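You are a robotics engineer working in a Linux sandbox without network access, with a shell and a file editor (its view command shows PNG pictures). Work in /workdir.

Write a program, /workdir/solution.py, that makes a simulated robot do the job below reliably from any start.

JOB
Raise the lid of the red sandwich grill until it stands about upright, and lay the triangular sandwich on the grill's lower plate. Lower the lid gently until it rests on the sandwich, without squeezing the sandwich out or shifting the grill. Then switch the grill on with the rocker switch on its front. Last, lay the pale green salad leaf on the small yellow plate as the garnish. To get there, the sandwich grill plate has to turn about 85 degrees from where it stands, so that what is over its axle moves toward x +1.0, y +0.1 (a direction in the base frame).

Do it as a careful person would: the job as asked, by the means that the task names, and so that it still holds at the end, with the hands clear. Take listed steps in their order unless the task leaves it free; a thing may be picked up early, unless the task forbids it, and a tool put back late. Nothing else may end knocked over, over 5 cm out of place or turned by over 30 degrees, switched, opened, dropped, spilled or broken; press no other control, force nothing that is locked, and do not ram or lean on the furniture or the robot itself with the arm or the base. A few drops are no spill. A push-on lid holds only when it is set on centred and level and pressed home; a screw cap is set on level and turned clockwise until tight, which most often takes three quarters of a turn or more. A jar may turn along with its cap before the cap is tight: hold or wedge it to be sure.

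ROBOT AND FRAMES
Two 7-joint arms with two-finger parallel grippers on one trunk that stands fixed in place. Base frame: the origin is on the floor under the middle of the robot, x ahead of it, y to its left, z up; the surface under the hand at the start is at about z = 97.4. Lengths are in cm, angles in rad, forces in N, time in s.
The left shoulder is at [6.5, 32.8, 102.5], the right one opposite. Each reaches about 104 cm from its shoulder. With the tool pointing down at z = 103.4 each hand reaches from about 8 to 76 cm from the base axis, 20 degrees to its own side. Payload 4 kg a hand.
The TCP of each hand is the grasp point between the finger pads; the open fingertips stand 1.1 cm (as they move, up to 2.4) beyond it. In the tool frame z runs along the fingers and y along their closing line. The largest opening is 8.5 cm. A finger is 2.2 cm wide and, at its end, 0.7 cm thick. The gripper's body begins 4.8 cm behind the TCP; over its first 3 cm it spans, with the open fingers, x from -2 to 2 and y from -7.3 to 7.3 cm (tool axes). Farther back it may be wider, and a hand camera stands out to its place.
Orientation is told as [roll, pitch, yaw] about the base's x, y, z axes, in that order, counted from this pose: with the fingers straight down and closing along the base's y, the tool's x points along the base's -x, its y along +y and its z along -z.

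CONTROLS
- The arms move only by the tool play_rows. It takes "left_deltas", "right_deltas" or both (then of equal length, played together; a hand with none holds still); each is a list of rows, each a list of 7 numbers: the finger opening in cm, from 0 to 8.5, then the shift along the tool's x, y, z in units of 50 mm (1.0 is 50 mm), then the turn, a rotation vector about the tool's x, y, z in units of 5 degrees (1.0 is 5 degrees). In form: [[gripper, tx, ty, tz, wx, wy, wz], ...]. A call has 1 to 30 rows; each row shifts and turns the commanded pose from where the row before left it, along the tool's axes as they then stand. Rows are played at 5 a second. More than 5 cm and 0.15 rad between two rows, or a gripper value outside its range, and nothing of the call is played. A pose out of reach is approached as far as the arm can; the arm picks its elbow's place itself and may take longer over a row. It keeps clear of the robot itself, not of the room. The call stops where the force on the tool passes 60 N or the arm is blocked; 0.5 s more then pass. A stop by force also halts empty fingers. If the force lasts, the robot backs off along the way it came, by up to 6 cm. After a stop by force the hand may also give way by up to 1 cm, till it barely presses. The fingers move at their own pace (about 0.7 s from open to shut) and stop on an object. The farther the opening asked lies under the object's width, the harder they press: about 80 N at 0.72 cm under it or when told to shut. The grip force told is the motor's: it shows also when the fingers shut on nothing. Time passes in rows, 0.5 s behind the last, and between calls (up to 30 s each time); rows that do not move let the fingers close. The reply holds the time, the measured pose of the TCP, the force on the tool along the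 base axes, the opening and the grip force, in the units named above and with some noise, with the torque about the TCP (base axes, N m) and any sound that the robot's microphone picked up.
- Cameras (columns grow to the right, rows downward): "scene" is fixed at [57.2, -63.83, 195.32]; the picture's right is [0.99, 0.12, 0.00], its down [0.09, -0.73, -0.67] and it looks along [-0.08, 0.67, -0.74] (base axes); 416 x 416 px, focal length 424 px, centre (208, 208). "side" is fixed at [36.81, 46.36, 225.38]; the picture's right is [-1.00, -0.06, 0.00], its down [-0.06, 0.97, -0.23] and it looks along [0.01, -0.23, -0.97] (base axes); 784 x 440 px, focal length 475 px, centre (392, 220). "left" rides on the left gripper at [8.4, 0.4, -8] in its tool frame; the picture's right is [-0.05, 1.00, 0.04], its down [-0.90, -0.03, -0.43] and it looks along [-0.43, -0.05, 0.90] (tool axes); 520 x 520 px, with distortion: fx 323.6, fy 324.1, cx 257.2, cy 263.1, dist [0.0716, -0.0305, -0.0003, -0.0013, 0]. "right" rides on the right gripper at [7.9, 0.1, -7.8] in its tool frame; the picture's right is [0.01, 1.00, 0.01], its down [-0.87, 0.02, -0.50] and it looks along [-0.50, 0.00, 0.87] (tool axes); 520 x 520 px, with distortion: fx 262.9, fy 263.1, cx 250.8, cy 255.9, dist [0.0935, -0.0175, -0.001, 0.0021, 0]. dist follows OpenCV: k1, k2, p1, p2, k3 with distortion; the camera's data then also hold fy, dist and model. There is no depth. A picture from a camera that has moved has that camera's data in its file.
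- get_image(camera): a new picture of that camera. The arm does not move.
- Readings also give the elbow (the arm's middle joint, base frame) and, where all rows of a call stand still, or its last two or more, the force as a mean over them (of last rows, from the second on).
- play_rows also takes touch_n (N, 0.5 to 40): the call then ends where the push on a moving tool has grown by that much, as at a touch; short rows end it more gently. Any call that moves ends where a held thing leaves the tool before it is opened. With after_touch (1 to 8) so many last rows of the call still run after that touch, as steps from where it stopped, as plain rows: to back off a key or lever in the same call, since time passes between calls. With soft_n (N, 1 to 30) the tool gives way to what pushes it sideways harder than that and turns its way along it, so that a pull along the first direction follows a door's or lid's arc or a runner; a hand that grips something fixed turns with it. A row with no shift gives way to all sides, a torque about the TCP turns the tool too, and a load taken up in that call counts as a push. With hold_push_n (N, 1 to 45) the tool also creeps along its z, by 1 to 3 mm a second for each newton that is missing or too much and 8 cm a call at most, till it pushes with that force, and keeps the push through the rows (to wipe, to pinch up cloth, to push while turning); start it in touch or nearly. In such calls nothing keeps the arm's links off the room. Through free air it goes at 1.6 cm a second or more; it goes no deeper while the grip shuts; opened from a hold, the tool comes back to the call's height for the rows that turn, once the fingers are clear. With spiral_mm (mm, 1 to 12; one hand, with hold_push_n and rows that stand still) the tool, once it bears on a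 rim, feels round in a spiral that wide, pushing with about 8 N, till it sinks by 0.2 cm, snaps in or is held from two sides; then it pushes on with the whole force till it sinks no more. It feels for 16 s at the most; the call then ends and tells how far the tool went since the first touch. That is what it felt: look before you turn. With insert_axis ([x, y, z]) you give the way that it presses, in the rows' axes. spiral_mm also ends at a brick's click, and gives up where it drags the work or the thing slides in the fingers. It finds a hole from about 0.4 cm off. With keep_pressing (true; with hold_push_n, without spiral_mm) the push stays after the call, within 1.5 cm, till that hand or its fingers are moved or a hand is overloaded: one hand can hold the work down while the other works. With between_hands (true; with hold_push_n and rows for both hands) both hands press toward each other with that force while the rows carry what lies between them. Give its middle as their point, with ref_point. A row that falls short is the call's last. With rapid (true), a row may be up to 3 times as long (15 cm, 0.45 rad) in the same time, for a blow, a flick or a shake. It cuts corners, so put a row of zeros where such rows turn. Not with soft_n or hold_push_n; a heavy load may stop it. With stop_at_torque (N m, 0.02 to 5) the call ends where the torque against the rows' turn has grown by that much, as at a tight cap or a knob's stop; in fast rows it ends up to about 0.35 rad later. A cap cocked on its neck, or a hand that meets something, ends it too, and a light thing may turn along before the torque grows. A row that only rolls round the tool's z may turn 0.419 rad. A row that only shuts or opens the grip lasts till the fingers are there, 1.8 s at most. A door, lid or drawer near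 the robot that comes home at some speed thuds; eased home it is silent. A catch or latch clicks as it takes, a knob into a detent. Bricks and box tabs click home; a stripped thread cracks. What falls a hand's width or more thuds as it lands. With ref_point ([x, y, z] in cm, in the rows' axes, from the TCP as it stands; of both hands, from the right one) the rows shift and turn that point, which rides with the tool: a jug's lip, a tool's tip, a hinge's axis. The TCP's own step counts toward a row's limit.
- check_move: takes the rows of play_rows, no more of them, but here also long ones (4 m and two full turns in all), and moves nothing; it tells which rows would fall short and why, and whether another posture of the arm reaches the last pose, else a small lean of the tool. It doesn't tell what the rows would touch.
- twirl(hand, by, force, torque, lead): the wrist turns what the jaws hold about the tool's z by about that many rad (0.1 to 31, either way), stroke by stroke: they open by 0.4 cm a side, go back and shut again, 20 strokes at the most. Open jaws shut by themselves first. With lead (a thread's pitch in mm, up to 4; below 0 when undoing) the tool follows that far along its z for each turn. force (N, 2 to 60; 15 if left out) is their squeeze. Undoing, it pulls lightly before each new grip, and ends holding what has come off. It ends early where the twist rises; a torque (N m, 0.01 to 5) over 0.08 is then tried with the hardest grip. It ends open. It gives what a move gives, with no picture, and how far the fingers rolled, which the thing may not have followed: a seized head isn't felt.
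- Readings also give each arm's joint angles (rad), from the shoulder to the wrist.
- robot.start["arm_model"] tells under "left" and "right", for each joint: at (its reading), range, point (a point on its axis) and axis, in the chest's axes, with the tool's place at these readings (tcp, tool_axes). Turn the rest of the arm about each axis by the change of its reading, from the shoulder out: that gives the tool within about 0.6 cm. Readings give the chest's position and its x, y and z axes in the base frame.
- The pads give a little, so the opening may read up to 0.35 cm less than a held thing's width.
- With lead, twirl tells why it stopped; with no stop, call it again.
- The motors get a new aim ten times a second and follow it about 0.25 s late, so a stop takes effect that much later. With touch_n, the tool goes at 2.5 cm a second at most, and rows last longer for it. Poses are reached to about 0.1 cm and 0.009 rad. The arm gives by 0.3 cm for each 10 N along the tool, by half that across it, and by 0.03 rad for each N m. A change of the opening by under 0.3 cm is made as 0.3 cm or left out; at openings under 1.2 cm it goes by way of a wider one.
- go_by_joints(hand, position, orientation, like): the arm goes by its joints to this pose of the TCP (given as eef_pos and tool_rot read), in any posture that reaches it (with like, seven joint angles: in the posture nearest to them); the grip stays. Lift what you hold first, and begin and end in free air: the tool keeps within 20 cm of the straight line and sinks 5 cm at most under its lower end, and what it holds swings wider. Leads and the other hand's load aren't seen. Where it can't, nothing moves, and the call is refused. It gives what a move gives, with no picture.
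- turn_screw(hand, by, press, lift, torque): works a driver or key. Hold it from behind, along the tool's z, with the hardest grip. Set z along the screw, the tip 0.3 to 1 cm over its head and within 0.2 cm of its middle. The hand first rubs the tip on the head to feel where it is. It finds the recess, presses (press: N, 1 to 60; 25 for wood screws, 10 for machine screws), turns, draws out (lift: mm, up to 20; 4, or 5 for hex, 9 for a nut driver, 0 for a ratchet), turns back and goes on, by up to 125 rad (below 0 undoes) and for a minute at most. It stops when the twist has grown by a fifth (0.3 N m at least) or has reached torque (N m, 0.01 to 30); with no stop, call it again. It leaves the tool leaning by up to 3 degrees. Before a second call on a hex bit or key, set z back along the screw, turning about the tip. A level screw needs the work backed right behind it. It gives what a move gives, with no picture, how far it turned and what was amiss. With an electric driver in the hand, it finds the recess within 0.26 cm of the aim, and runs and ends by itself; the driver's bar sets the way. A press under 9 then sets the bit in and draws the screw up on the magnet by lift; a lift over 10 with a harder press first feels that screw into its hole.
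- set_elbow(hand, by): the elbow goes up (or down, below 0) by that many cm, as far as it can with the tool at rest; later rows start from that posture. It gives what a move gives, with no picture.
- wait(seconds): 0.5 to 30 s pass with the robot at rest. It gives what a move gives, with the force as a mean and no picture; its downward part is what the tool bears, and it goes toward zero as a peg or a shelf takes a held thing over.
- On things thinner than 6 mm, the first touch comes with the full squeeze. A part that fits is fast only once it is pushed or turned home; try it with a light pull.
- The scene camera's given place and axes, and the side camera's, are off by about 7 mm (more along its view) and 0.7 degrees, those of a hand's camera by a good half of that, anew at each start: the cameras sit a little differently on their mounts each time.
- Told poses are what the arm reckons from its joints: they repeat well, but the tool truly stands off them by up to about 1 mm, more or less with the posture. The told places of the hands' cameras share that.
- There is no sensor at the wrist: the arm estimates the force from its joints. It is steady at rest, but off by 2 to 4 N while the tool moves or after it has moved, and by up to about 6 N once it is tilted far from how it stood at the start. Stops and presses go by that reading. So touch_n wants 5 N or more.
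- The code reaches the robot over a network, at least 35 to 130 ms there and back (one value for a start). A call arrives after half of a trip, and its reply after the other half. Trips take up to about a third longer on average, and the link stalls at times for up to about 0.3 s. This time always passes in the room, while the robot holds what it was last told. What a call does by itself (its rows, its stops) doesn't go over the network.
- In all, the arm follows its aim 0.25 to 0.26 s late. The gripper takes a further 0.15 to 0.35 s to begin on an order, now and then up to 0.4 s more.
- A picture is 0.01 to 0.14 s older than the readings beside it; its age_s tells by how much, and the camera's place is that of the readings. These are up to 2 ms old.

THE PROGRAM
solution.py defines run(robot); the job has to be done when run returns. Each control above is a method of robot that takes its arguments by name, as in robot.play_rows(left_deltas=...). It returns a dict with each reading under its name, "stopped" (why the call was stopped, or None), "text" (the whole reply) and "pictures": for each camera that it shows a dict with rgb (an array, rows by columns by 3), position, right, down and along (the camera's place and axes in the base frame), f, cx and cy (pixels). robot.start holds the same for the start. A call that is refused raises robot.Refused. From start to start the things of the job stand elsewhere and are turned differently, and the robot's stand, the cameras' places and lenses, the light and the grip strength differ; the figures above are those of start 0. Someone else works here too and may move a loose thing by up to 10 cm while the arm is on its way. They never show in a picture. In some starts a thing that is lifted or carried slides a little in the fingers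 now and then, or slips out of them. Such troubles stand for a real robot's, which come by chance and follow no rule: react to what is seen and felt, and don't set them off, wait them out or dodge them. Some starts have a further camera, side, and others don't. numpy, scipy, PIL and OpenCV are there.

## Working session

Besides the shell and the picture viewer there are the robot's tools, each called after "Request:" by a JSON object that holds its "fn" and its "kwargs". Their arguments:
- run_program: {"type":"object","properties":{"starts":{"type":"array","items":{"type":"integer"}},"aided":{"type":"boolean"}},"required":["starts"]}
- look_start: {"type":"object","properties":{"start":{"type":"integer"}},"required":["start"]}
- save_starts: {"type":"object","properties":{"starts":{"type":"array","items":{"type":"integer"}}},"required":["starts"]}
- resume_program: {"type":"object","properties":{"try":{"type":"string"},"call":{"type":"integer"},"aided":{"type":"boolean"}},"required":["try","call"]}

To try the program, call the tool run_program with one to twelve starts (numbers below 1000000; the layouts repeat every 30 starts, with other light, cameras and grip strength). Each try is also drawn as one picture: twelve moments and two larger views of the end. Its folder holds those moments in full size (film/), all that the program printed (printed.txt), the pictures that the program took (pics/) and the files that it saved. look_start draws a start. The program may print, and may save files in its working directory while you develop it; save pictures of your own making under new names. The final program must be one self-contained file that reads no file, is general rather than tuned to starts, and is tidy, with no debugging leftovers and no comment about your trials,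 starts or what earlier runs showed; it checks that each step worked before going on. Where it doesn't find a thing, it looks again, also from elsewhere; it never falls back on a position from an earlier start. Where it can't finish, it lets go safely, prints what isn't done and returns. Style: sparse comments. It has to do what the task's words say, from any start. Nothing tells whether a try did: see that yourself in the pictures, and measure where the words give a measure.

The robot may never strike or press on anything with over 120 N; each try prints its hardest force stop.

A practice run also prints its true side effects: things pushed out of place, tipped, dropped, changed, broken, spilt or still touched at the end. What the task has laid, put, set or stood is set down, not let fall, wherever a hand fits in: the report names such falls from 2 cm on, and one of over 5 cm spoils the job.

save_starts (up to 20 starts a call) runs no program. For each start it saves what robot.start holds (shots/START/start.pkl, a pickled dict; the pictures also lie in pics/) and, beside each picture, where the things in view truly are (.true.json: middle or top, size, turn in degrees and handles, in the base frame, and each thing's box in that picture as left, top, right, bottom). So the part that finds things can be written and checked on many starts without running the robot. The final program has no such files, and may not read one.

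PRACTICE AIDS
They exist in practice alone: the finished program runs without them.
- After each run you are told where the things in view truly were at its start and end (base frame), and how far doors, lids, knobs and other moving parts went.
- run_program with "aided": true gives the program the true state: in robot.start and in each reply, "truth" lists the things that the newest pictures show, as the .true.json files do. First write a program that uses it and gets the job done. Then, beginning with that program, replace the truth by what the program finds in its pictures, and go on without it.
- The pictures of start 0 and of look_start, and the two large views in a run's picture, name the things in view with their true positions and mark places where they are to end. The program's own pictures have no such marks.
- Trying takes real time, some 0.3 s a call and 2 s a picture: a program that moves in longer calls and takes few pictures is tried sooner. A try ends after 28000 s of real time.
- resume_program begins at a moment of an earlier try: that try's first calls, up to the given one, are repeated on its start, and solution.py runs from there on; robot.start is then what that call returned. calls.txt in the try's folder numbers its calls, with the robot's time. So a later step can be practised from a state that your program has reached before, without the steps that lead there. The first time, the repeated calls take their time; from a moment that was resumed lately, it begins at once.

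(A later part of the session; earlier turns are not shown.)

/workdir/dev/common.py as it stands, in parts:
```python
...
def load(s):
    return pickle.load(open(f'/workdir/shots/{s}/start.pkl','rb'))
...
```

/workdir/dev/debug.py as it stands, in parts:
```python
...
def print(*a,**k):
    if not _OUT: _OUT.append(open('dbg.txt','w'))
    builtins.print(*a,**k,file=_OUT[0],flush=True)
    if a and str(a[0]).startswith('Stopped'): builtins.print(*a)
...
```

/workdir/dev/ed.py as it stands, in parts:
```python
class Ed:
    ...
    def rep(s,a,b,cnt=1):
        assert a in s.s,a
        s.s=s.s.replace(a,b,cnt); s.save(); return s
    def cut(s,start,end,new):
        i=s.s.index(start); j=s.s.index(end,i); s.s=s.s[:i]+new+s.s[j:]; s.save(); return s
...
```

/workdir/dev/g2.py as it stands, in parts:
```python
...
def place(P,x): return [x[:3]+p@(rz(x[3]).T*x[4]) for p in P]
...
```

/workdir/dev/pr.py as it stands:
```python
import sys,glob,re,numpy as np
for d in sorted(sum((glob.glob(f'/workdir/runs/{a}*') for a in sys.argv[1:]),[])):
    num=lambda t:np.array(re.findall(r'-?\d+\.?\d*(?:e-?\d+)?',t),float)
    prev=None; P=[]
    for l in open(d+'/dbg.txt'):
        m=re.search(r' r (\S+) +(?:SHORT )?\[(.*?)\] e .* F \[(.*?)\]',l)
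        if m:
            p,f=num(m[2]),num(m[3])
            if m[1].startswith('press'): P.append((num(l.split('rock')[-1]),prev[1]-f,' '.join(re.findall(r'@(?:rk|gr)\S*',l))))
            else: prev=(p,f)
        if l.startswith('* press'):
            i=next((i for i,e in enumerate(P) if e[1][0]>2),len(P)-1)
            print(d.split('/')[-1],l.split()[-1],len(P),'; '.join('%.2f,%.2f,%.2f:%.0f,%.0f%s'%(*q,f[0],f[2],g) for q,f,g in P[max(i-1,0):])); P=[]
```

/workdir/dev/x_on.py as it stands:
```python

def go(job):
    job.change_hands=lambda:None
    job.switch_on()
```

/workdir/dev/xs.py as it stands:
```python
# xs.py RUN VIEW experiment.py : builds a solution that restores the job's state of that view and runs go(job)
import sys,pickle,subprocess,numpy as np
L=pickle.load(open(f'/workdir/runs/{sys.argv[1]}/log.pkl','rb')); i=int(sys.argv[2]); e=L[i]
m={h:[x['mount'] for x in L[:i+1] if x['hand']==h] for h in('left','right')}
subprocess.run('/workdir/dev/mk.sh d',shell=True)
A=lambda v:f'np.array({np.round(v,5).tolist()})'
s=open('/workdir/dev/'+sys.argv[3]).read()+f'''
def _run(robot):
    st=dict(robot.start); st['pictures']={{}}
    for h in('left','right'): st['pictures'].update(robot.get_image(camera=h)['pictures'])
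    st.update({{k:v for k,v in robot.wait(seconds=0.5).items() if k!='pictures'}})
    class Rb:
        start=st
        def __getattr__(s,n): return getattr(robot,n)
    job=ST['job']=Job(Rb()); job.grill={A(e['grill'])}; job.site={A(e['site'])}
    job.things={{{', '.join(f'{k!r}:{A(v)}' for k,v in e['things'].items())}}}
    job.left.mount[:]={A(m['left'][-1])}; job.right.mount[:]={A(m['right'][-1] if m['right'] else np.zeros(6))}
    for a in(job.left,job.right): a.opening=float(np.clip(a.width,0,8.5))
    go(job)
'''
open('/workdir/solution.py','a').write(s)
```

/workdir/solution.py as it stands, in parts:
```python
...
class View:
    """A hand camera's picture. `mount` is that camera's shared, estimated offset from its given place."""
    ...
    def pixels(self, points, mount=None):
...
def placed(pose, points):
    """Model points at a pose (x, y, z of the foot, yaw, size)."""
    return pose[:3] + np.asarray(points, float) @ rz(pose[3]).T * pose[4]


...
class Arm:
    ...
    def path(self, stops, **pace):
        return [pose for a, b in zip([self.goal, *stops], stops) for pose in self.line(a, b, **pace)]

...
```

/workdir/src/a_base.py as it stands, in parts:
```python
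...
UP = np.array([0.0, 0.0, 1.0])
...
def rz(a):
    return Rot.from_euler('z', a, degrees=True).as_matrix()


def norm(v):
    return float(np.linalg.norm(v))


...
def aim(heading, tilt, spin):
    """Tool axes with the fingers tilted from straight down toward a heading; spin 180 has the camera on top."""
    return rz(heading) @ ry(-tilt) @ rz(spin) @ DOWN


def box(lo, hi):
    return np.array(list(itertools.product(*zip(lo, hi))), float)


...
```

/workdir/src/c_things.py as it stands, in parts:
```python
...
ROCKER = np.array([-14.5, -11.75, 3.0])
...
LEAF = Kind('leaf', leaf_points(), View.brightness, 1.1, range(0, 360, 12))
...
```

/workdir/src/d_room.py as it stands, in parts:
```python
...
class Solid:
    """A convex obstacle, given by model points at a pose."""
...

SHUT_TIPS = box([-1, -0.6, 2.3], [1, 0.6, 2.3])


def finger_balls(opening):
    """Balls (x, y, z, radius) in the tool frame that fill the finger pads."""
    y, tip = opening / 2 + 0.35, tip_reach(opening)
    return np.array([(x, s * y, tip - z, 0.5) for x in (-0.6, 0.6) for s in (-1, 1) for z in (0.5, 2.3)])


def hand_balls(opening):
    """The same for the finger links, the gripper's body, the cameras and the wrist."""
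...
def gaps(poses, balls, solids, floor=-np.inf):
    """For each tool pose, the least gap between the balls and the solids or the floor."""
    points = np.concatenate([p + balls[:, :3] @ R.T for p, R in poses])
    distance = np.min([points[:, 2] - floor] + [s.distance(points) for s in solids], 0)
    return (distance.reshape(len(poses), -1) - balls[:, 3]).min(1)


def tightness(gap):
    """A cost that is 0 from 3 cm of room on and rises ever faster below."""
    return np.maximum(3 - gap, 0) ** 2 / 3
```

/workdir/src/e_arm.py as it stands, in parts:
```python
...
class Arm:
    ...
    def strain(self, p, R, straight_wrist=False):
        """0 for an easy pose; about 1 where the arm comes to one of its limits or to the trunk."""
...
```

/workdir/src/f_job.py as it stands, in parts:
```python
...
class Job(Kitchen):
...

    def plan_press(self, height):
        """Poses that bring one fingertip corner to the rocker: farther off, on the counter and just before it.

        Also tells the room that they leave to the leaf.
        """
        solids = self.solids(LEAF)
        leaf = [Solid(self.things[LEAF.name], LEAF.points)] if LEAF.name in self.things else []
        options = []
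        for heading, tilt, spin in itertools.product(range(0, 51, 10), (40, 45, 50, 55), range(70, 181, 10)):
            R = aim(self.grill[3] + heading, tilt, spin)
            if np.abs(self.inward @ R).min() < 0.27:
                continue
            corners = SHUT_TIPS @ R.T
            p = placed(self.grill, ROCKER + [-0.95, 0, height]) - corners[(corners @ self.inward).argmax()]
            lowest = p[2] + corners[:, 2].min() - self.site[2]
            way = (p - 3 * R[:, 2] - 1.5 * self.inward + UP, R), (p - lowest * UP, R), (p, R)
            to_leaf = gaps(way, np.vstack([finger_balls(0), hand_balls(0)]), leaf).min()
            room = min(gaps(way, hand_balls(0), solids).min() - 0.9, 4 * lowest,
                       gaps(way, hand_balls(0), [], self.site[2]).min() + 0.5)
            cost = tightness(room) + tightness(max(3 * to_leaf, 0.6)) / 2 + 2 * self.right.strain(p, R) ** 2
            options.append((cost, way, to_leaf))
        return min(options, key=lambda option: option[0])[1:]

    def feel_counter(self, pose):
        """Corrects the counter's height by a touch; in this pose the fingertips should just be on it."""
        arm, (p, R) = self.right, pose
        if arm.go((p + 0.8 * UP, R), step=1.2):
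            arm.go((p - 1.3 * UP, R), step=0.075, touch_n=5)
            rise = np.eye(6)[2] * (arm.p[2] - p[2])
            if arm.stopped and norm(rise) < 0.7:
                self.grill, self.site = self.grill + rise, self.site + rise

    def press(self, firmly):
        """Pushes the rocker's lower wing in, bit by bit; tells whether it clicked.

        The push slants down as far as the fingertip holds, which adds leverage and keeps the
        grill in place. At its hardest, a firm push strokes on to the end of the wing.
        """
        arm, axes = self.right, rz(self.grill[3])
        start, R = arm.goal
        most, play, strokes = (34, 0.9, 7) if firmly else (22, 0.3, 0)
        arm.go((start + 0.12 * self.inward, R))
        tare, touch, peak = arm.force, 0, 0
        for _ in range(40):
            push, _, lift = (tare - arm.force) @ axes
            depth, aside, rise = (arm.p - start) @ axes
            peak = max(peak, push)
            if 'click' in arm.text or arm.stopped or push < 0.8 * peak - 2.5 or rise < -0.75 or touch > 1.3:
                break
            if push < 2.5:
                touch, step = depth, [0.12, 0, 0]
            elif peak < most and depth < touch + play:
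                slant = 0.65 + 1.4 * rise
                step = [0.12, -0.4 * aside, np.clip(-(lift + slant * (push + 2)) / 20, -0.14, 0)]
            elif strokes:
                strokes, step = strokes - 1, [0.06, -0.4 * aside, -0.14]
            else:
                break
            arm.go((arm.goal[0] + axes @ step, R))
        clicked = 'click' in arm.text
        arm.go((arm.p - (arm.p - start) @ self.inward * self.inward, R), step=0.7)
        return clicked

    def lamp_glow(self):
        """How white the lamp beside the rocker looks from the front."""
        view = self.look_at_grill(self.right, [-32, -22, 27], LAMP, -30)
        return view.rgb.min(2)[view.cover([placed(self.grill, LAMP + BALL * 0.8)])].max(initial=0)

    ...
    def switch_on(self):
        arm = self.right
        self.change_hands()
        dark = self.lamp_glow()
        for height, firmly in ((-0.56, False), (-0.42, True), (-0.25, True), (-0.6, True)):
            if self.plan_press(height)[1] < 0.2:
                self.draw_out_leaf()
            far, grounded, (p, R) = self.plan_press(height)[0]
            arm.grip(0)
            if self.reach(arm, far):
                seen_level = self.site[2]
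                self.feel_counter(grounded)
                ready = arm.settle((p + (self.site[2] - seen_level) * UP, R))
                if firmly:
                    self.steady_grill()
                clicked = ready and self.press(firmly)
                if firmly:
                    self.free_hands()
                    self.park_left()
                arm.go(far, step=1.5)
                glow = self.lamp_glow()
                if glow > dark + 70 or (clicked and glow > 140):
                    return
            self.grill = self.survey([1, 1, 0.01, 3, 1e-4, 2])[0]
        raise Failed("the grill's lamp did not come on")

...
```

```bash
cd /workdir && cat src/c_things.py; cat dev/debug.py
```

```text
# ---------------------------------------------------------------- the things

def placed(pose, points):
    """Model points at a pose (x, y, z of the foot, yaw, size)."""
    return pose[:3] + np.asarray(points, float) @ rz(pose[3]).T * pose[4]


def local(pose, points):
    return (np.asarray(points, float) - pose[:3]) @ rz(pose[3]) / pose[4]


def prism(plan, lo, hi):
    return np.vstack([plan + UP * lo, plan + UP * hi])


# The grill's own frame: origin under its middle, x toward the hinge. Its pose ends with the lid's angle.
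HINGE = np.array([12.55, 0, 7.6])
BAR = np.array([-19.58, 0, 9.1])
BAR_WIDTH = 2.3
BAR_ANGLE = bearing([HINGE[0] - BAR[0], BAR[2] - HINGE[2]])
HOT_PLATE = np.array([-3, 0, 6.3])
ROCKER = np.array([-14.5, -11.75, 3.0])
LAMP = np.array([-14.1, -9.3, 3.0])
LID_STOP = 100
LID = rounded_box([-13.95, -16, 7.95], [10.27, 16, 12.82], 2.1)
BODY = rounded_box([-14.05, -16.05, 0.97], [11, 16.05, 5.15], np.array([1.72, 1.72, 2.07]))
HANDLE_LINE = BAR + [[5.5, -11.2, 0], [1.2, -11.2, 0], [0, -9.8, 0], [0, 9.8, 0], [1.2, 11.2, 0], [5.5, 11.2, 0]]
HANDLE = [swept(HANDLE_LINE[i:i + 2], 1.25) for i in range(5)]


def with_lid(points, angle):
    return HINGE + (np.asarray(points, float) - HINGE) @ ry(angle).T


def lid_parts(pose):
    return [placed(pose, with_lid(part, pose[5])) for part in (LID, *HANDLE)]


def grill_shape(pose):
    """The grill's red parts, and the black ones that hide some of their outline. The open lid shows no red."""
    if pose[5] > 45:
        return [placed(pose, BODY)], [placed(pose, box([6, -16, 4], [14, 16, 8]))]
    lid, *handle = lid_parts(pose)
    return [lid, placed(pose, BODY)], handle


def red_pixels(view):
    r, g, b = np.moveaxis(cv2.GaussianBlur(view.rgb, (0, 0), 1.5), 2, 0)
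    return (r > 55) & (r > 1.8 * np.maximum(g, b)) & (np.abs(g - b) < 0.27 * r) & view.free()


def lid_is_down(view, pose):
    top = view.cover([placed(pose, box([-11, -13, 12.8], [7, 13, 12.8]))]) & view.free()
    return red_pixels(view)[top].sum() > 0.35 * top.sum()


def red_blob(view):
    """The largest patch of saturated red, as a mask."""
    red = cv2.morphologyEx(red_pixels(view).astype(np.uint8), cv2.MORPH_OPEN, disc(3))
    count, labels = cv2.connectedComponents(cv2.morphologyEx(red, cv2.MORPH_CLOSE, disc(4)))
    weight = np.bincount(labels.ravel(), view.redness().ravel() ** 2, count)
    weight[0] = 0
    blob = labels == weight.argmax()
    return blob if weight.any() and blob.sum() > 2500 else None


def rough_grill(views):
    """A first pose for the shut grill, from the red patches in views from different places."""
    seen = [(v, b) for v, b in ((v, red_blob(v)) for v in views) if b is not None]
    if len(seen) < 2:
        return None
    rays = [v.rays(np.argwhere(b).mean(0)[::-1])[0] for v, b in seen]
    across = [np.eye(3) - np.outer(d, d) for d in rays]
    middle = np.linalg.lstsq(sum(across), sum(a @ v.place for a, (v, _) in zip(across, seen)), rcond=None)[0]
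    gains = [((b * 2.0 - 1) * v.free())[::4, ::4] for v, b in seen]
    block = box(LID.min(0) + 0.6, LID.max(0) - 0.6)

    def loss(pose):
        total = 0
        for (view, _), gain in zip(seen, gains):
            hull = cv2.convexHull(np.round(view.pixels(placed(pose, block)) * 4).astype(np.int32))
            total -= np.sum(gain * cv2.fillConvexPoly(np.zeros(gain.shape, np.uint8), hull, 255, cv2.LINE_AA, 4))
        return total

    first = np.r_[middle + [2, 0, -11], 0, 0.95]
    simplex = np.vstack([first, first + np.diag([3, 3, 3, 10, 0.08])])
    return np.r_[minimize(loss, first, method='Nelder-Mead', options={'initial_simplex': simplex, 'maxfev': 350}).x, 0]


# A loose thing: its convex model, the picture feature it stands out in, the height of its outline,
# the turns to try, and the share of its outline that has to match.
Kind = collections.namedtuple('Kind', 'name points feature level turns match', defaults=[0.65])


def leaf_points():
    y = np.array([-5.85, -3.5, -1, 1.5, 3.5, 5, 6.7])
    half = np.array([1.33, 1.93, 2.35, 2.38, 1.97, 1.41, 0.05])
    z = np.interp(y, [-6, 0, 6], [0.55, 1.6, 0.6])
    return np.vstack([np.c_[half, y, z], np.c_[-half, y, z], [[0, -4, 0.3], [0, 3, 0.3]]])


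def sandwich_points():
    corners = [(-6.95, -3.27, 0.63), (6.95, -3.27, 0.63), (0, 2.03, 1.9)]
    return prism(np.vstack([[x, y, 0] + ring(24) * r for x, y, r in corners]), 0.15, 4.55)


SANDWICH = Kind('sandwich', sandwich_points(), View.brightness, 3.2, range(0, 360, 12))
LEAF = Kind('leaf', leaf_points(), View.brightness, 1.1, range(0, 360, 12))
LEAF_ON_PLATE = LEAF._replace(feature=View.paleness, match=0.78)
PLATE = Kind('plate', prism(ring(72) * 9.2, 1.5, 1.7), View.yellowness, 1.7, [0])
SANDWICH_WIDTH, LEAF_WIDTH, PLATE_FLOOR = 7.75, 4.7, 0.75
CELL = 0.35


def candidates(view, kind, centre, span, size, hidden, allowed):
    """Likely poses of a thing on the level surface round `centre`, best first."""
    axis = np.arange(-span, span + CELL, CELL)
    grid = np.stack(np.meshgrid(axis, axis, [kind.level * size], indexing='ij'), -1)[:, :, 0] + centre
    uv = view.pixels(grid.reshape(-1, 3)).reshape(len(axis), len(axis), 2)
    valid = sample(view.free() & ~hidden, uv) > 0.99
    top = sample(cv2.GaussianBlur(kind.feature(view), (0, 0), 1), uv) * valid
    width = np.ptp(kind.points[:, :2], axis=0).min() * size
    ground = cv2.morphologyEx(np.where(valid, top, 255).astype(np.float32), cv2.MORPH_OPEN,
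                              np.ones((int(1.5 * width / CELL) | 1,) * 2, np.uint8))
    signed = (np.clip((top - ground - 35) / 20, -1, 1) * valid).astype(np.float32)
    half = int(np.linalg.norm(kind.points[:, :2], axis=1).max() * size / CELL) + 8
    scores = []
    for turn in kind.turns:
        plan = (kind.points @ rz(turn).T * size)[:, 1::-1] / CELL + half
        body = cv2.fillConvexPoly(np.zeros((2 * half + 1,) * 2, np.uint8), cv2.convexHull(np.round(plan).astype(np.int32)), 1)
        inside, rim = cv2.erode(body, disc(1)), cv2.dilate(body, disc(6)) - cv2.dilate(body, disc(1))
        kernel = (inside / inside.sum() - rim / rim.sum()).astype(np.float32) / 2
        scores.append(cv2.filter2D(signed, -1, kernel, borderType=cv2.BORDER_CONSTANT))
    best, turns = np.max(scores, 0) * allowed(grid), np.argmax(scores, 0)
    for _ in range(7 if kind is LEAF_ON_PLATE else 4):
        i, j = np.unravel_index(best.argmax(), best.shape)
        if best[i, j] < 0.35:
            return
        yield np.r_[grid[i, j, :2], centre[2], kind.turns[turns[i, j]], size]
        cv2.circle(best, (int(j), int(i)), int(width / CELL), -1, -1)


def green_tipped(view, pose):
    uv = view.pixels(placed(pose, [[x, y, 0.8] for x in (-0.6, 0, 0.6) for y in (3.5, 4.3, 5)]))
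    seen = sample(view.free(), uv) > 0.99
    r, g, b = (sample(view.rgb[..., c], uv)[seen].sum() for c in range(3))
    return not seen.any() or (g > 0.72 * r and g >= b)


def spot(view, kind, centre, span, size, screens, allowed, expected):
    """The thing's best pose in one view, among those that `allowed` accepts, or None."""
    def shape(pose):
        return [placed(pose, kind.points)], screens

    guesses = list(candidates(view, kind, centre, span, size, view.cover(screens, 3), allowed))
    if expected is not None and allowed(expected[:3]):
        guesses.append(np.r_[expected[:2], centre[2], expected[3], size])
    is_leaf = kind.name == LEAF.name
    best, best_score = None, 0.3 if kind is PLATE else 0.5
    for guess, flip in itertools.product(guesses, (0, 180) if is_leaf else (0,)):
        pose, match, visible = fit_outline([view], kind.feature, shape, guess + [0, 0, 0, flip, 0],
                                           [1.5, 1.5, 0.01, 12, 0.05], (14, 7, 4))
        likely = match > kind.match and abs(pose[4] / size - 1) < 0.13 and (not is_leaf or green_tipped(view, pose))
        if likely and match * visible > best_score:
            best, best_score = pose, match * visible
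    return best




# ======== debugging wrapper
import pickle, functools, time, traceback, sys
np.set_printoptions(precision=2,suppress=True,linewidth=250)
LOG=[]; ST={'truth':{}, 't':0}
def _truth(r):
    for t in r.get('truth') or []: ST['truth'][t['name']]=t
SHORTN={'sandwich grill plate':'lid','sandwich grill':'gr','sandwich':'sw','endive leaf':'lf','used plate':'pl','sandwich grill switch':'rk'}
def _tr():
    o=[]; P=ST.setdefault('printed',{})
    for n,t in ST['truth'].items():
        if 'centre' not in t: continue
        v=np.array([t['now']/3]) if 'now' in t else np.r_[t['centre'],(t.get('tilt') or 0)/20]
        if n not in P: P[n]=v
        if np.abs(v-P[n]).max()>(0.15 if n in SHORTN else 0.45):
            P[n]=v; o.append(f"@{SHORTN.get(n,n)}{t['now'] if 'now' in t else t['centre']}{'' if 'now' in t else (t.get('yaw'),t.get('tilt'))}".replace(' ',''))
    return o
_read=Arm.read
def read(s,r):
    _read(s,r); _truth(r); ST['t']=r['time']
Arm.read=read
def _who():
    return '<'.join(f.name for f in traceback.extract_stack()[::-1] if f.name not in('w','_who','play','go','<genexpr>','view','fo','swing_to','_show','run','<module>','reach','settle'))[:26]
def _show(s,ok):
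    ex=[l[:230] for l in s.text.split('\n') if not l.startswith(('left_','right_','chest','time')) and 'joints allow' not in l]
    ch=_tr()
    if any(w in _who() for w in ('swing','let_down','take_bar')) and 'sandwich grill plate' in ST['truth']:
        t=ST['truth']['sandwich grill plate']; d=np.array(t['handles'][0])-s.p; a=np.array(t['axis']); d=(d-a*(d@a))@s.R; ch.append('bar%.1f,%.1f'%(d[1],d[2]))
    if _who().startswith('press') and 'sandwich grill switch' in ST['truth']:
        t=ST['truth']['sandwich grill switch']; u=ST['job'].inward; c=SHUT_TIPS@s.R.T; d=s.p+c[(c@(u+0.2*UP)).argmax()]-t['pivot']; ch.append('rock%.2f,%.2f,%.2f'%(d@u,d@np.cross(UP,u),d[2]))
    print(f" {ST['t']:.0f} {s.hand[0]} {_who()}",'' if ok else 'SHORT',s.p,'e',s.p-s.goal[0],f'w{s.width}/{s.squeeze} F',s.force,'q',s.joints.round(1),*ex,*ch)
_play=Arm.play
def play(s,*a,**k):
    ok=_play(s,*a,**k); _show(s,ok); return ok
Arm.play=play
_sw=Arm.swing_to
def swing_to(s,*a,**k):
    ok=_sw(s,*a,**k); print(' JOINTS',end=''); _show(s,ok); return ok
Arm.swing_to=swing_to
def view(s):
    r=s.robot.get_image(camera=s.hand); _truth(r); J=ST['job']
    LOG.append(dict(who=_who(),pic=r['pictures'][s.hand],p=s.p,R=s.R,w=s.width,mount=s.mount.copy(),hand=s.hand,truth=dict(ST['truth']),grill=J.grill,site=J.site,things=dict(J.things)))
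    ch=_tr()
    print('  VIEW',len(LOG)-1,_who(),*ch)
    return View(r['pictures'][s.hand],s.p,s.R,s.width,s.mount)
Arm.view=view
_fo=fit_outline
def fo(views,*a,**k):
    r=_fo(views,*a,**k)
    if r[1]>0.6 or 'spot' not in _who(): print('   fit',_who()[:12],r[0],'k%.3f m%.2f v%.2f'%(r[0][4],r[1],r[2]),views[0].mount*[1,1,1,57,57,57] if len(views)>1 else '')
    return r
fit_outline=fo
def _wrap(name,show=lambda r:r):
    f=getattr(Job,name)
    def w(s,*a,**k):
        ST['job']=s; r=f(s,*a,**k); print('*',name,*[x.name for x in a if isinstance(x,Kind)],show(r)); return r
    setattr(Job,name,w)
def _ori(R): return 'tilt%.0f head%.0f tw%.0f'%(np.degrees(np.arccos(-R[2,2])),bearing(R[:,2]),bearing((between(R[:,2],-UP)@R@DOWN)[:,0])%360)
for n in ['get_ready','find_grill','raise_lid','load_sandwich','lower_lid','switch_on','garnish','choose_hold','detect','holds','lamp_glow','swing','take_bar','press','steady_grill','draw_out_leaf']:
    if hasattr(Job,n): _wrap(n)
_wrap('plan_grip',lambda r:(r[0][0],_ori(r[0][1]),round(r[2],1))); _wrap('plan_press',lambda r:(r[0][2][0],_ori(r[0][1][1]),round(r[1],1)))
_run=run
import builtins
_OUT=[]
def print(*a,**k):
    if not _OUT: _OUT.append(open('dbg.txt','w'))
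    builtins.print(*a,**k,file=_OUT[0],flush=True)
    if a and str(a[0]).startswith('Stopped'): builtins.print(*a)
def run(robot):
    try: _run(robot)
    except Exception: print(traceback.format_exc()); builtins.print(traceback.format_exc()[-600:])
    pickle.dump(LOG,open('log.pkl','wb'))
```

```bash
cd /workdir && python3 dev/pr.py 030; python3 - <<'E'
import json,glob
for f in glob.glob('shots/6/pics/*left*.true.json')+glob.glob('shots/6/pics/*scene*.true.json'):
    d=json.load(open(f))
    for t in (d if isinstance(d,list) else d.get('things',d)):
        if 'grill' in t['name']: print(t)
E
grep -n "VIEW" runs/030_start6/dbg.txt; grep -n get_image runs/030_start6/calls.txt
```

```text
030_start55 False 15 -0.49,0.06,-0.44:0,-1; -0.40,0.05,-0.48:3,-2; -0.38,0.06,-0.48:4,-2; -0.38,0.06,-0.48:6,-3; -0.37,0.06,-0.48:10,-5; -0.36,0.06,-0.49:13,-8@rk-6.4; -0.26,0.09,-0.49:13,-8; -0.29,0.12,-0.51:12,-7; -0.34,0.14,-0.57:14,-8; -0.34,0.18,-0.61:15,-9@gr[74.0,15.0,100.4](-86.0,0); -1.36,0.17,-0.59:1,-0@rk-7.0
030_start55 True 19 -0.93,-0.18,-0.39:0,-1; -0.79,-0.12,-0.30:2,-1; -0.68,-0.18,-0.32:2,-1; -0.58,-0.16,-0.36:2,-1; -0.47,-0.17,-0.35:0,-0; -0.35,-0.11,-0.34:1,-2; -0.32,-0.11,-0.35:3,-2; -0.30,-0.11,-0.35:5,-1; -0.29,-0.11,-0.35:8,-3; -0.29,-0.11,-0.35:10,-5; -0.28,-0.11,-0.35:13,-8@rk-6.5; -0.28,-0.11,-0.35:15,-9; -0.27,-0.10,-0.35:20,-11; -0.32,-0.11,-0.41:21,-13@rk-5.9; -0.33,-0.08,-0.46:22,-11; -0.27,-0.08,-0.50:23,-11; -0.27,-0.07,-0.54:24,-11@gr[74.2,15.1,100.4](-85.0,0); -0.18,-0.09,-0.91:17,-5@rk7.0; -1.17,-0.26,-0.90:2,-0
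030_start6 False 13 -0.46,0.08,-0.49:1,-2; -0.42,0.07,-0.51:4,-3; -0.42,0.07,-0.51:7,-4; -0.45,0.09,-0.61:9,-6; -0.35,0.06,-0.84:7,-2; -0.16,0.05,-1.00:5,0; -1.30,-0.01,-0.93:-0,-1
030_start6 False 29 -0.33,-0.23,-0.39:0,1; -0.29,-0.24,-0.41:3,1; -0.26,-0.21,-0.45:6,-1; -0.27,-0.20,-0.54:8,-2; -0.27,-0.20,-0.63:10,-3@rk-6.5; -0.27,-0.19,-0.63:11,-4; -0.26,-0.19,-0.63:13,-4; -0.23,-0.16,-0.83:12,0; -0.05,-0.15,-0.99:9,2@gr[64.4,13.6,88.8](-88.0,0); -0.01,-0.16,-1.00:11,3; -0.05,-0.17,-1.00:12,3; 0.00,-0.19,-1.00:12,3; -0.09,-0.19,-0.99:13,3; -0.01,-0.19,-0.99:14,2; -0.09,-0.21,-1.00:16,1@gr[64.6,13.7,88.8](-87.0,0); -0.09,-0.21,-1.00:19,0; -0.01,-0.22,-1.01:19,-0@gr[64.8,13.8,88.8](-87.0,0); -0.01,-0.21,-1.01:18,-0; -0.07,-0.16,-1.01:19,-3@gr[64.9,14.0,88.8](-87.0,0); -0.02,-0.15,-1.03:20,-5; -0.01,-0.14,-1.04:22,-7; -0.07,-0.15,-1.06:21,-9@rk-5.9; -0.05,-0.15,-1.11:22,-10; -0.09,-0.24,-1.17:24,-10; -1.47,-0.30,-1.17:-2,1@rk-7.0 @gr[64.7,13.9,88.8](-88.0,0)
030_start6 False 23 -0.56,-0.11,-0.17:1,-0; -0.42,-0.12,-0.19:2,0; -0.38,-0.12,-0.19:4,0; -0.33,-0.10,-0.20:6,-1; -0.40,-0.05,-0.33:8,-3; -0.40,-0.10,-0.40:8,-2; -0.38,-0.10,-0.41:9,-2; -0.37,-0.06,-0.52:11,-4@rk-6.5 @gr[64.9,14.0,88.8](-88.0,0); -0.39,-0.07,-0.55:13,-3; -0.44,-0.07,-0.59:13,-2; -0.35,-0.08,-0.57:14,-4@gr[65.1,14.0,88.8](-87.0,0); -0.39,-0.07,-0.56:15,-3; -0.43,-0.07,-0.59:17,-3; -0.33,-0.08,-0.61:18,-4@rk-6.0; -0.34,-0.10,-0.61:17,-2@gr[65.3,14.2,88.8](-87.0,0); -0.39,-0.09,-0.63:18,-3; -0.08,-0.13,-0.95:13,2@rk-6.5; -0.06,-0.13,-0.96:15,0; -0.05,-0.22,-0.96:15,-3; -1.41,-0.23,-0.90:1,-1@rk-7.0 @gr[65.1,14.2,88.8](-87.0,0)
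030_start6 False 26 -0.45,-0.12,-0.48:2,0; -0.37,-0.09,-0.45:4,-0; -0.44,-0.05,-0.44:4,-2@gr[65.3,14.2,88.8](-87.0,0); -0.44,-0.06,-0.44:6,-2; -0.41,-0.04,-0.51:7,-2; -0.47,-0.03,-0.53:9,-4@rk-6.5; -0.37,-0.06,-0.60:10,-3; -0.15,-0.08,-0.96:7,1@gr[65.5,14.3,88.8](-87.0,0); -0.14,-0.08,-0.95:10,1; -0.11,-0.07,-0.95:12,0; -0.16,-0.17,-0.95:12,0; -0.14,-0.15,-0.95:14,-0; -0.09,-0.14,-0.95:14,-0; -0.14,-0.12,-0.96:15,-1@gr[65.7,14.4,88.8](-87.0,0); -0.07,-0.12,-0.97:16,-4; -0.05,-0.11,-0.97:16,-5; -0.10,-0.08,-0.97:17,-7; -0.03,-0.07,-0.98:19,-10; -0.03,-0.08,-0.98:18,-11; -0.03,-0.07,-0.98:20,-13; -0.08,-0.06,-0.98:21,-16; -1.27,-0.22,-0.92:-0,-3@rk-7.0
030_start62 True 9 -0.20,0.04,-0.54:2,-3@rk7.0; -1.11,0.05,-0.50:-2,-2
030_start63 False 17 -0.36,0.01,-0.40:2,1; -0.35,0.00,-0.40:2,1; -0.32,0.01,-0.43:6,-1; -0.32,0.06,-0.49:8,-2; -0.34,0.10,-0.62:10,-5@rk-6.3; -0.33,0.10,-0.64:11,-4; -0.34,0.19,-0.70:10,-2; -0.27,0.20,-0.73:13,-4; -0.32,0.19,-0.72:13,-2@gr[63.2,19.8,89.6](-84.0,0); -1.57,0.21,-0.75:-0,-0@rk-6.9
030_start63 True 22 -0.40,0.11,-0.29:2,-1; -0.37,0.14,-0.31:3,-1; -0.30,0.15,-0.33:4,-2; -0.29,0.15,-0.35:7,-3; -0.28,0.18,-0.39:8,-4; -0.25,0.18,-0.43:9,-4; -0.24,0.17,-0.43:12,-6; -0.29,0.20,-0.52:13,-4@rk-6.4; -0.33,0.20,-0.54:13,-4; -0.30,0.20,-0.55:16,-5; -0.27,0.20,-0.58:15,-4@gr[63.4,19.9,89.6](-83.0,0); -0.26,0.21,-0.59:12,-2@gr[63.6,20.0,89.6](-83.0,0); -0.32,0.25,-0.64:12,-3; -0.35,0.17,-0.64:11,-3@gr[63.8,20.1,89.6](-83.0,0); -0.29,0.15,-0.63:13,-4; -0.24,0.13,-0.67:15,-7; -0.31,0.12,-0.79:16,-7@rk-5.8; -0.00,-0.36,-1.32:11,-1@rk7.0; -1.35,-0.45,-1.29:-1,-4@gr[63.6,20.2,89.6](-83.0,0)
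030_start64 True 10 -0.52,0.10,-0.52:1,-2; -0.44,0.11,-0.51:3,-2; -0.42,0.11,-0.51:5,-4; -0.41,0.11,-0.51:6,-5@rk-6.5; -0.40,0.12,-0.53:9,-6; -0.30,0.11,-0.66:8,-3@rk7.0; -0.97,0.11,-0.62:-2,-2
030_start65 True 9 -0.44,0.08,-0.44:0,-1; -0.41,0.09,-0.44:2,-1; -0.33,0.11,-0.46:5,-1@rk-6.5; -0.33,0.11,-0.47:7,-3; -0.34,0.12,-0.58:8,-3@rk7.0; -0.85,0.10,-0.59:-0,-2
{'name': 'sandwich grill plate', 'centre': [62.0, 13.6, 94.4], 'handles': [[46.9, 13.3, 93.7]], 'moves': 'turns', 'axis': [-0.02, 1.0, 0.0], 'pivot': [75.2, 13.9, 92.4], 'now': -0.0, 'shut_open': [0.0, 100.0], 'box': [-5, 313, 204, 502]}
{'name': 'sandwich grill switch', 'centre': [51.5, 3.0, 88.3], 'handles': [[51.3, 3.0, 87.6]], 'moves': 'turns', 'axis': [0.02, -1.0, 0.0], 'pivot': [51.7, 3.0, 88.3], 'now': -7.0, 'shut_open': [-7.0, 7.0], 'box': [5, 334, 21, 338]}
{'name': 'sandwich grill', 'centre': [64.2, 13.6, 88.8], 'size': [28.2, 24.7, 6.3], 'yaw': -89.0, 'tilt': 0, 'foot_top_z': [85.7, 92.0], 'box': [-5, 327, 211, 450]}
{'name': 'sandwich grill plate', 'centre': [62.0, 13.6, 94.4], 'handles': [[46.9, 13.3, 93.7]], 'moves': 'turns', 'axis': [-0.02, 1.0, 0.0], 'pivot': [75.2, 13.9, 92.4], 'now': -0.0, 'shut_open': [0.0, 100.0], 'box': [12, 173, 142, 324]}
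{'name': 'sandwich grill switch', 'centre': [51.5, 3.0, 88.3], 'handles': [[51.3, 3.0, 87.6]], 'moves': 'turns', 'axis': [0.02, -1.0, 0.0], 'pivot': [51.7, 3.0, 88.3], 'now': -7.0, 'shut_open': [-7.0, 7.0], 'box': [123, 246, 131, 256]}
{'name': 'sandwich grill', 'centre': [64.2, 13.6, 88.8], 'size': [28.2, 24.7, 6.3], 'yaw': -89.0, 'tilt': 0, 'foot_top_z': [85.7, 92.0], 'box': [68, 229, 134, 307]}
8:  VIEW 0 look<find_grill<_run_code<
10:  VIEW 1 look<find_grill<_run_code<
12:  VIEW 2 look<find_grill<_run_code<
15:  VIEW 3 look<look_at_grill<find_gr
17:  VIEW 4 look<look_at_grill<find_gr
51:  VIEW 5 look<look_at_grill<check_g
55:  VIEW 6 look<find<load_sandwich<_r
62:  VIEW 7 pick<load_sandwich<_run_co
69:  VIEW 8 pick<load_sandwich<_run_co
72:  VIEW 9 carry<load_sandwich<_run_c
78:  VIEW 10 look<look_at_grill<check_g
106:  VIEW 11 look<look_at_grill<check_g
113:  VIEW 12 look<look_at_grill<check_g
118:  VIEW 13 look<look_at_grill<survey<
120:  VIEW 14 look<look_at_grill<survey<
128:  VIEW 15 look<look_at_grill<lamp_gl
153:  VIEW 16 look<look_at_grill<lamp_gl
156:  VIEW 17 look<look_at_grill<check_g
161:  VIEW 18 look<look_at_grill<survey<
163:  VIEW 19 look<look_at_grill<survey<
218:  VIEW 20 look<look_at_grill<lamp_gl
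221:  VIEW 21 look<look_at_grill<check_g
230:  VIEW 22 look<look_at_grill<survey<
232:  VIEW 23 look<look_at_grill<survey<
278:  VIEW 24 look<look_at_grill<lamp_gl
281:  VIEW 25 look<look_at_grill<check_g
286:  VIEW 26 look<look_at_grill<survey<
288:  VIEW 27 look<look_at_grill<survey<
337:  VIEW 28 look<look_at_grill<lamp_gl
340:  VIEW 29 look<look_at_grill<check_g
345:  VIEW 30 look<look_at_grill<survey<
347:  VIEW 31 look<look_at_grill<survey<
6:6 22.2 s get_image
8:8 25.9 s get_image
10:10 30.1 s get_image
12:12 32.5 s get_image
14:14 34.9 s get_image
38:38 70.3 s get_image
40:40 74.0 s get_image
43:43 78.4 s get_image
48:48 84.3 s get_image
51:51 93.0 s get_image
56:56 100.1 s get_image
77:77 152.3 s get_image
80:80 160.8 s get_image
82:82 167.0 s get_image
84:84 170.3 s get_image
86:86 174.2 s get_image
107:107 200.2 s get_image
109:109 201.6 s get_image
111:111 207.9 s get_image
113:113 211.5 s get_image
162:162 282.3 s get_image
164:164 283.8 s get_image
169:169 311.1 s get_image
171:171 314.5 s get_image
211:211 369.0 s get_image
213:213 370.5 s get_image
215:215 376.6 s get_image
217:217 379.9 s get_image
260:260 433.2 s get_image
262:262 434.7 s get_image
264:264 440.7 s get_image
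266:266 444.0 s get_image
```

```bash
cd /workdir && python3 - <<'E'
import pickle,numpy as np,cv2,sys
sys.path.insert(0,'.')
L=pickle.load(open('runs/030_start6/log.pkl','rb'))
import solution as S
out=[]
for i in (15,16,13):
    e=L[i]; v=S.View(e['pic'],e['p'],e['R'],e['w'],e['mount'])
    uv=v.pixels(S.placed(e['grill'],[S.ROCKER]))[0].astype(int)
    c=np.array(e['pic']['rgb'])[max(uv[1]-40,0):uv[1]+40,max(uv[0]-40,0):uv[0]+40]
    out.append(cv2.resize(c,(400,400),interpolation=cv2.INTER_CUBIC))
cv2.imwrite('pics/s.png',np.hstack(out)[...,::-1])
E
```

```text
(no output)
```

View /workdir/pics/s.png

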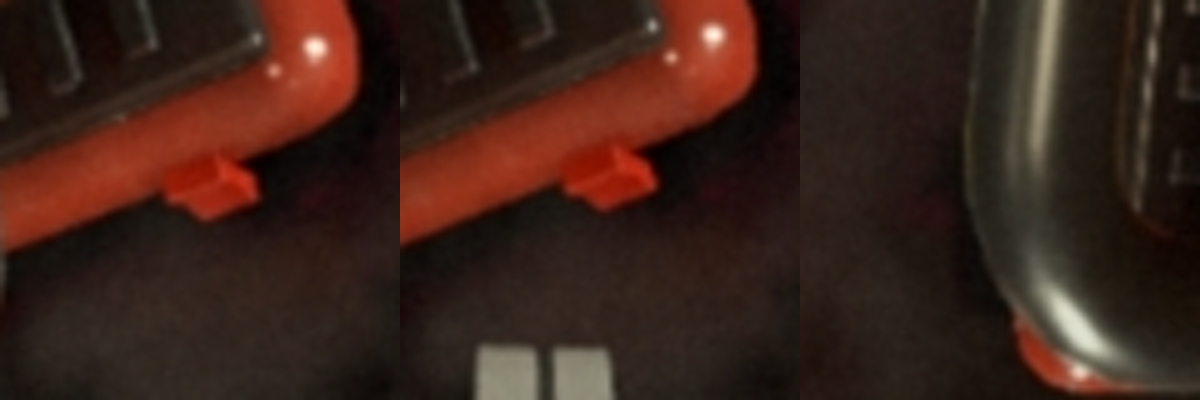

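```bash
cd /workdir && python3 - <<'E'
import sys; sys.path.insert(0,'dev')
from ed import Ed
e=Ed('src/f_job.py')
e.cut('    def plan_press(self, height):','    def feel_counter(self, pose):','''    def plan_press(self, height):
        """Poses that lay the shut fingertips' edge aslant over the rocker's lower lip, where it has most leverage.

        They lie farther off, on the counter and just before the lip. Also tells the room that they leave to the leaf.
        """
        solids = self.solids(LEAF)
        leaf = [Solid(self.things[LEAF.name], LEAF.points)] if LEAF.name in self.things else []
        options = []
        for heading, tilt in itertools.product(range(40, 76, 5), range(45, 66, 5)):
            z = aim(self.grill[3] + heading, tilt, 0)[:, 2]
            y = np.cross(z, self.inward) / norm(np.cross(z, self.inward))
            R = np.c_[np.cross(y, z), y, z]
            p = placed(self.grill, ROCKER + [-1, 0, height]) - R @ TIP_EDGE
            lowest = p[2] + (SHUT_TIPS @ R[2]).min() - self.site[2]
            way = (p - 3 * z - 1.5 * self.inward + UP, R), (p - lowest * UP, R), (p, R)
            to_leaf = gaps(way, np.vstack([finger_balls(0), hand_balls(0)]), leaf).min()
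            room = gaps([*way, (p + self.inward, R)], hand_balls(0), solids, self.site[2] - 0.5).min()
            cost = tightness(room) + tightness(max(3 * to_leaf, 0.6)) / 2 + 2 * self.right.strain(p, R) ** 2
            options.append((cost - 2 * abs(y[2]), way, to_leaf))
        return min(options, key=lambda option: option[0])[1:]

''')
e.cut('    def press(self, firmly):','    def lamp_glow(self):','''    def press(self, firmly):
        """Pushes the rocker's lower lip in, bit by bit; tells whether it clicked.

        The push slants down as far as the fingertips hold, which adds leverage and keeps the grill in place.
        """
        arm, axes = self.right, rz(self.grill[3])
        start, R = arm.goal
        most, play = (40, 0.9) if firmly else (22, 0.3)
        arm.go((start + 0.12 * self.inward, R))
        tare, touch, peak = arm.force, 0, 0
        for _ in range(40):
            push, _, lift = (tare - arm.force) @ axes
            depth, aside, rise = (arm.p - start) @ axes
            peak = max(peak, push)
            if 'click' in arm.text or arm.stopped or push < 0.8 * peak - 2.5 or rise < -0.5 or touch > 1.3:
                break
            if push < 2.5:
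                touch, step = depth, [0.12, 0, 0]
            elif peak < most and depth < touch + play:
                slant = 0.55 + 2.5 * rise
                step = [0.12, -0.4 * aside, np.clip(-(lift + slant * (push + 2)) / 20, -0.1, 0.05)]
            else:
                break
            arm.go((arm.goal[0] + axes @ step, R))
        clicked = 'click' in arm.text
        arm.go((arm.p - (arm.p - start) @ self.inward * self.inward, R), step=0.7)
        return clicked

''')
e.rep('((-0.56, False), (-0.42, True), (-0.25, True), (-0.6, True))','((-0.75, False), (-0.7, True), (-0.5, True), (-0.9, True))')
Ed('src/d_room.py').rep('''SHUT_TIPS = box([-1, -0.6, 2.3], [1, 0.6, 2.3])
''','''SHUT_TIPS = box([-1, -0.6, 2.3], [1, 0.6, 2.3])
TIP_EDGE = np.array([1, 0, 2.3])
''')
Ed('dev/debug.py').rep("c=SHUT_TIPS@s.R.T; d=s.p+c[(c@(u+0.2*UP)).argmax()]-t['pivot']","d=s.p+s.R@TIP_EDGE-t['pivot']")
E
cat dev/ed.py; dev/mk.sh && python3 dev/smoke.py && python3 dev/xs.py 030_start6 15 x_on.py
```

```text
class Ed:
    def __init__(s,f): s.f='/workdir/'+f; s.s=open(s.f).read()
    def rep(s,a,b,cnt=1):
        assert a in s.s,a
        s.s=s.s.replace(a,b,cnt); s.save(); return s
    def cut(s,start,end,new):
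        i=s.s.index(start); j=s.s.index(end,i); s.s=s.s[:i]+new+s.s[j:]; s.save(); return s
    def save(s): open(s.f,'w').write(s.s)
1286 solution.py
Stopped: the leaf did not get onto the plate. Not done: laying the leaf on the plate.
calls 168
1359 solution.py
```

Request:
{"fn": "resume_program", "kwargs": {"try": "030_start6", "call": 86, "aided": true}}

```text
start 6: the program ran to its end; ended at 406 s after 166 calls; force stops 0; side effects: none; picture: runs/031_start6/film.png
truly, at the start (base frame, cm): sandwich grill plate middle [62.0, 13.6, 94.4], turned to -0.0 degrees (shut 0.0, open 100.0); sandwich middle [36.9, 12.4, 87.8], turned 152.0 degrees; sandwich grill switch middle [51.5, 3.0, 88.3], turned to -7.0 degrees (shut -7.0, open 7.0); endive leaf middle [33.9, 1.7, 86.3], turned 121.0 degrees; used plate middle [39.6, -17.6, 86.6], turned -32.0 degrees; toaster oven temperature dial middle [51.9, 43.3, 103.8], turned to 0.0 degrees (shut 0.0, open 270.0); rice cup middle [39.6, -39.6, 89.7], turned -51.0 degrees; toaster oven timer dial middle [51.9, 43.3, 94.5], turned to 0.0 degrees (shut 0.0, open 270.0); rice cooker heat dial middle [52.4, -22.3, 90.6], turned to 210.0 degrees (shut 210.0, open 0.0); popping corn cup middle [49.2, -49.4, 89.7], turned -139.0 degrees; rice cooker lid middle [64.7, -22.1, 105.9], turned -89.0 degrees; rice cooker middle [64.7, -22.1, 94.6], turned -89.0 degrees; toaster oven door middle [52.8, 64.0, 99.2], turned to -0.0 degrees (shut 0.0, open 88.0); sandwich grill middle [64.2, 13.6, 88.8], turned -89.0 degrees; can cupboard drawer middle [47.9, 28.8, 72.1], slid to 0.0 (shut 0.0, open 38.3); popcorn bowl middle [54.8, -64.3, 89.7], turned -120.0 degrees
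truly, at the end (base frame, cm): sandwich grill plate middle [64.3, 14.4, 96.8], turned to 10.6 degrees (shut 0.0, open 100.0); sandwich middle [62.0, 13.0, 93.0]; sandwich grill switch middle [53.6, 3.4, 88.3], turned to -7.0 degrees (shut -7.0, open 7.0); endive leaf middle [37.1, 9.4, 86.3], turned 23.0 degrees; used plate middle [39.6, -17.6, 86.6], turned -32.0 degrees; rice cooker heat dial middle [52.4, -22.3, 90.6], turned to 210.0 degrees (shut 210.0, open 0.0); rice cooker lid middle [64.7, -22.1, 105.9], turned -89.0 degrees; toaster oven temperature dial middle [51.9, 43.3, 103.8], turned to 0.0 degrees (shut 0.0, open 270.0); rice cooker middle [64.7, -22.1, 94.6], turned -89.0 degrees; sandwich grill middle [65.9, 14.5, 88.8], turned -87.0 degrees; toaster oven door middle [52.8, 64.0, 99.2], turned to -0.0 degrees (shut 0.0, open 88.0); toaster oven timer dial middle [51.9, 43.3, 94.5], turned to 0.0 degrees (shut 0.0, open 270.0); rice cup middle [39.6, -39.6, 89.7], turned -51.0 degrees; bread roll middle [37.2, 70.3, 88.2], turned -145.0 degrees; grocery carton middle [67.0, -3.6, 142.2], turned -86.0 degrees
truly, parts that move: sandwich grill plate turns from 0 (shut) to 100 (open) degrees: -0 at the start, -0 to 100 on the way, 10.6 at the end; sandwich grill switch turns from -7 (shut) to 7 (open) degrees: -7 at the start, -7 to -6 on the way, -7 at the end; toaster oven temperature dial turns from 0 (shut) to 270 (open) degrees: 0 at the start, 0 to 0 on the way, 0 at the end; toaster oven timer dial turns from 0 (shut) to 270 (open) degrees: 0 at the start, 0 to 0 on the way, 0 at the end; rice cooker heat dial turns from 210 (shut) to 0 (open) degrees: 210 at the start, 210 to 210 on the way, 210 at the end; toaster oven door turns from 0 (shut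) to 88 (open) degrees: -0 at the start, -0 to -0 on the way, -0 at the end; can cupboard drawer slides from 0 (shut) to 383 (open) mm: 0 at the start, 0 to 0 on the way, 0 at the end
Traceback (most recent call last):
  File "solution.py", line 1357, in run
    try: _run(robot)
         ~~~~^^^^^^^
  File "solution.py", line 1376, in _run
    go(job)
    ~~^^^^^
  File "solution.py", line 1363, in go
    job.switch_on()
    ~~~~~~~~~~~~~^^
  File "solution.py", line 1343, in w
    ST['job']=s; r=f(s,*a,**k); print('*',name,*[x.name for x in a if isinstance(x,Kind)],show(r)); return r
                   ~^^^^^^^^^^
  File "solution.py", line 1208, in switch_on
    raise Failed("the grill's lamp did not come on")
<run_path>.Failed: the grill's lamp did not come on
```

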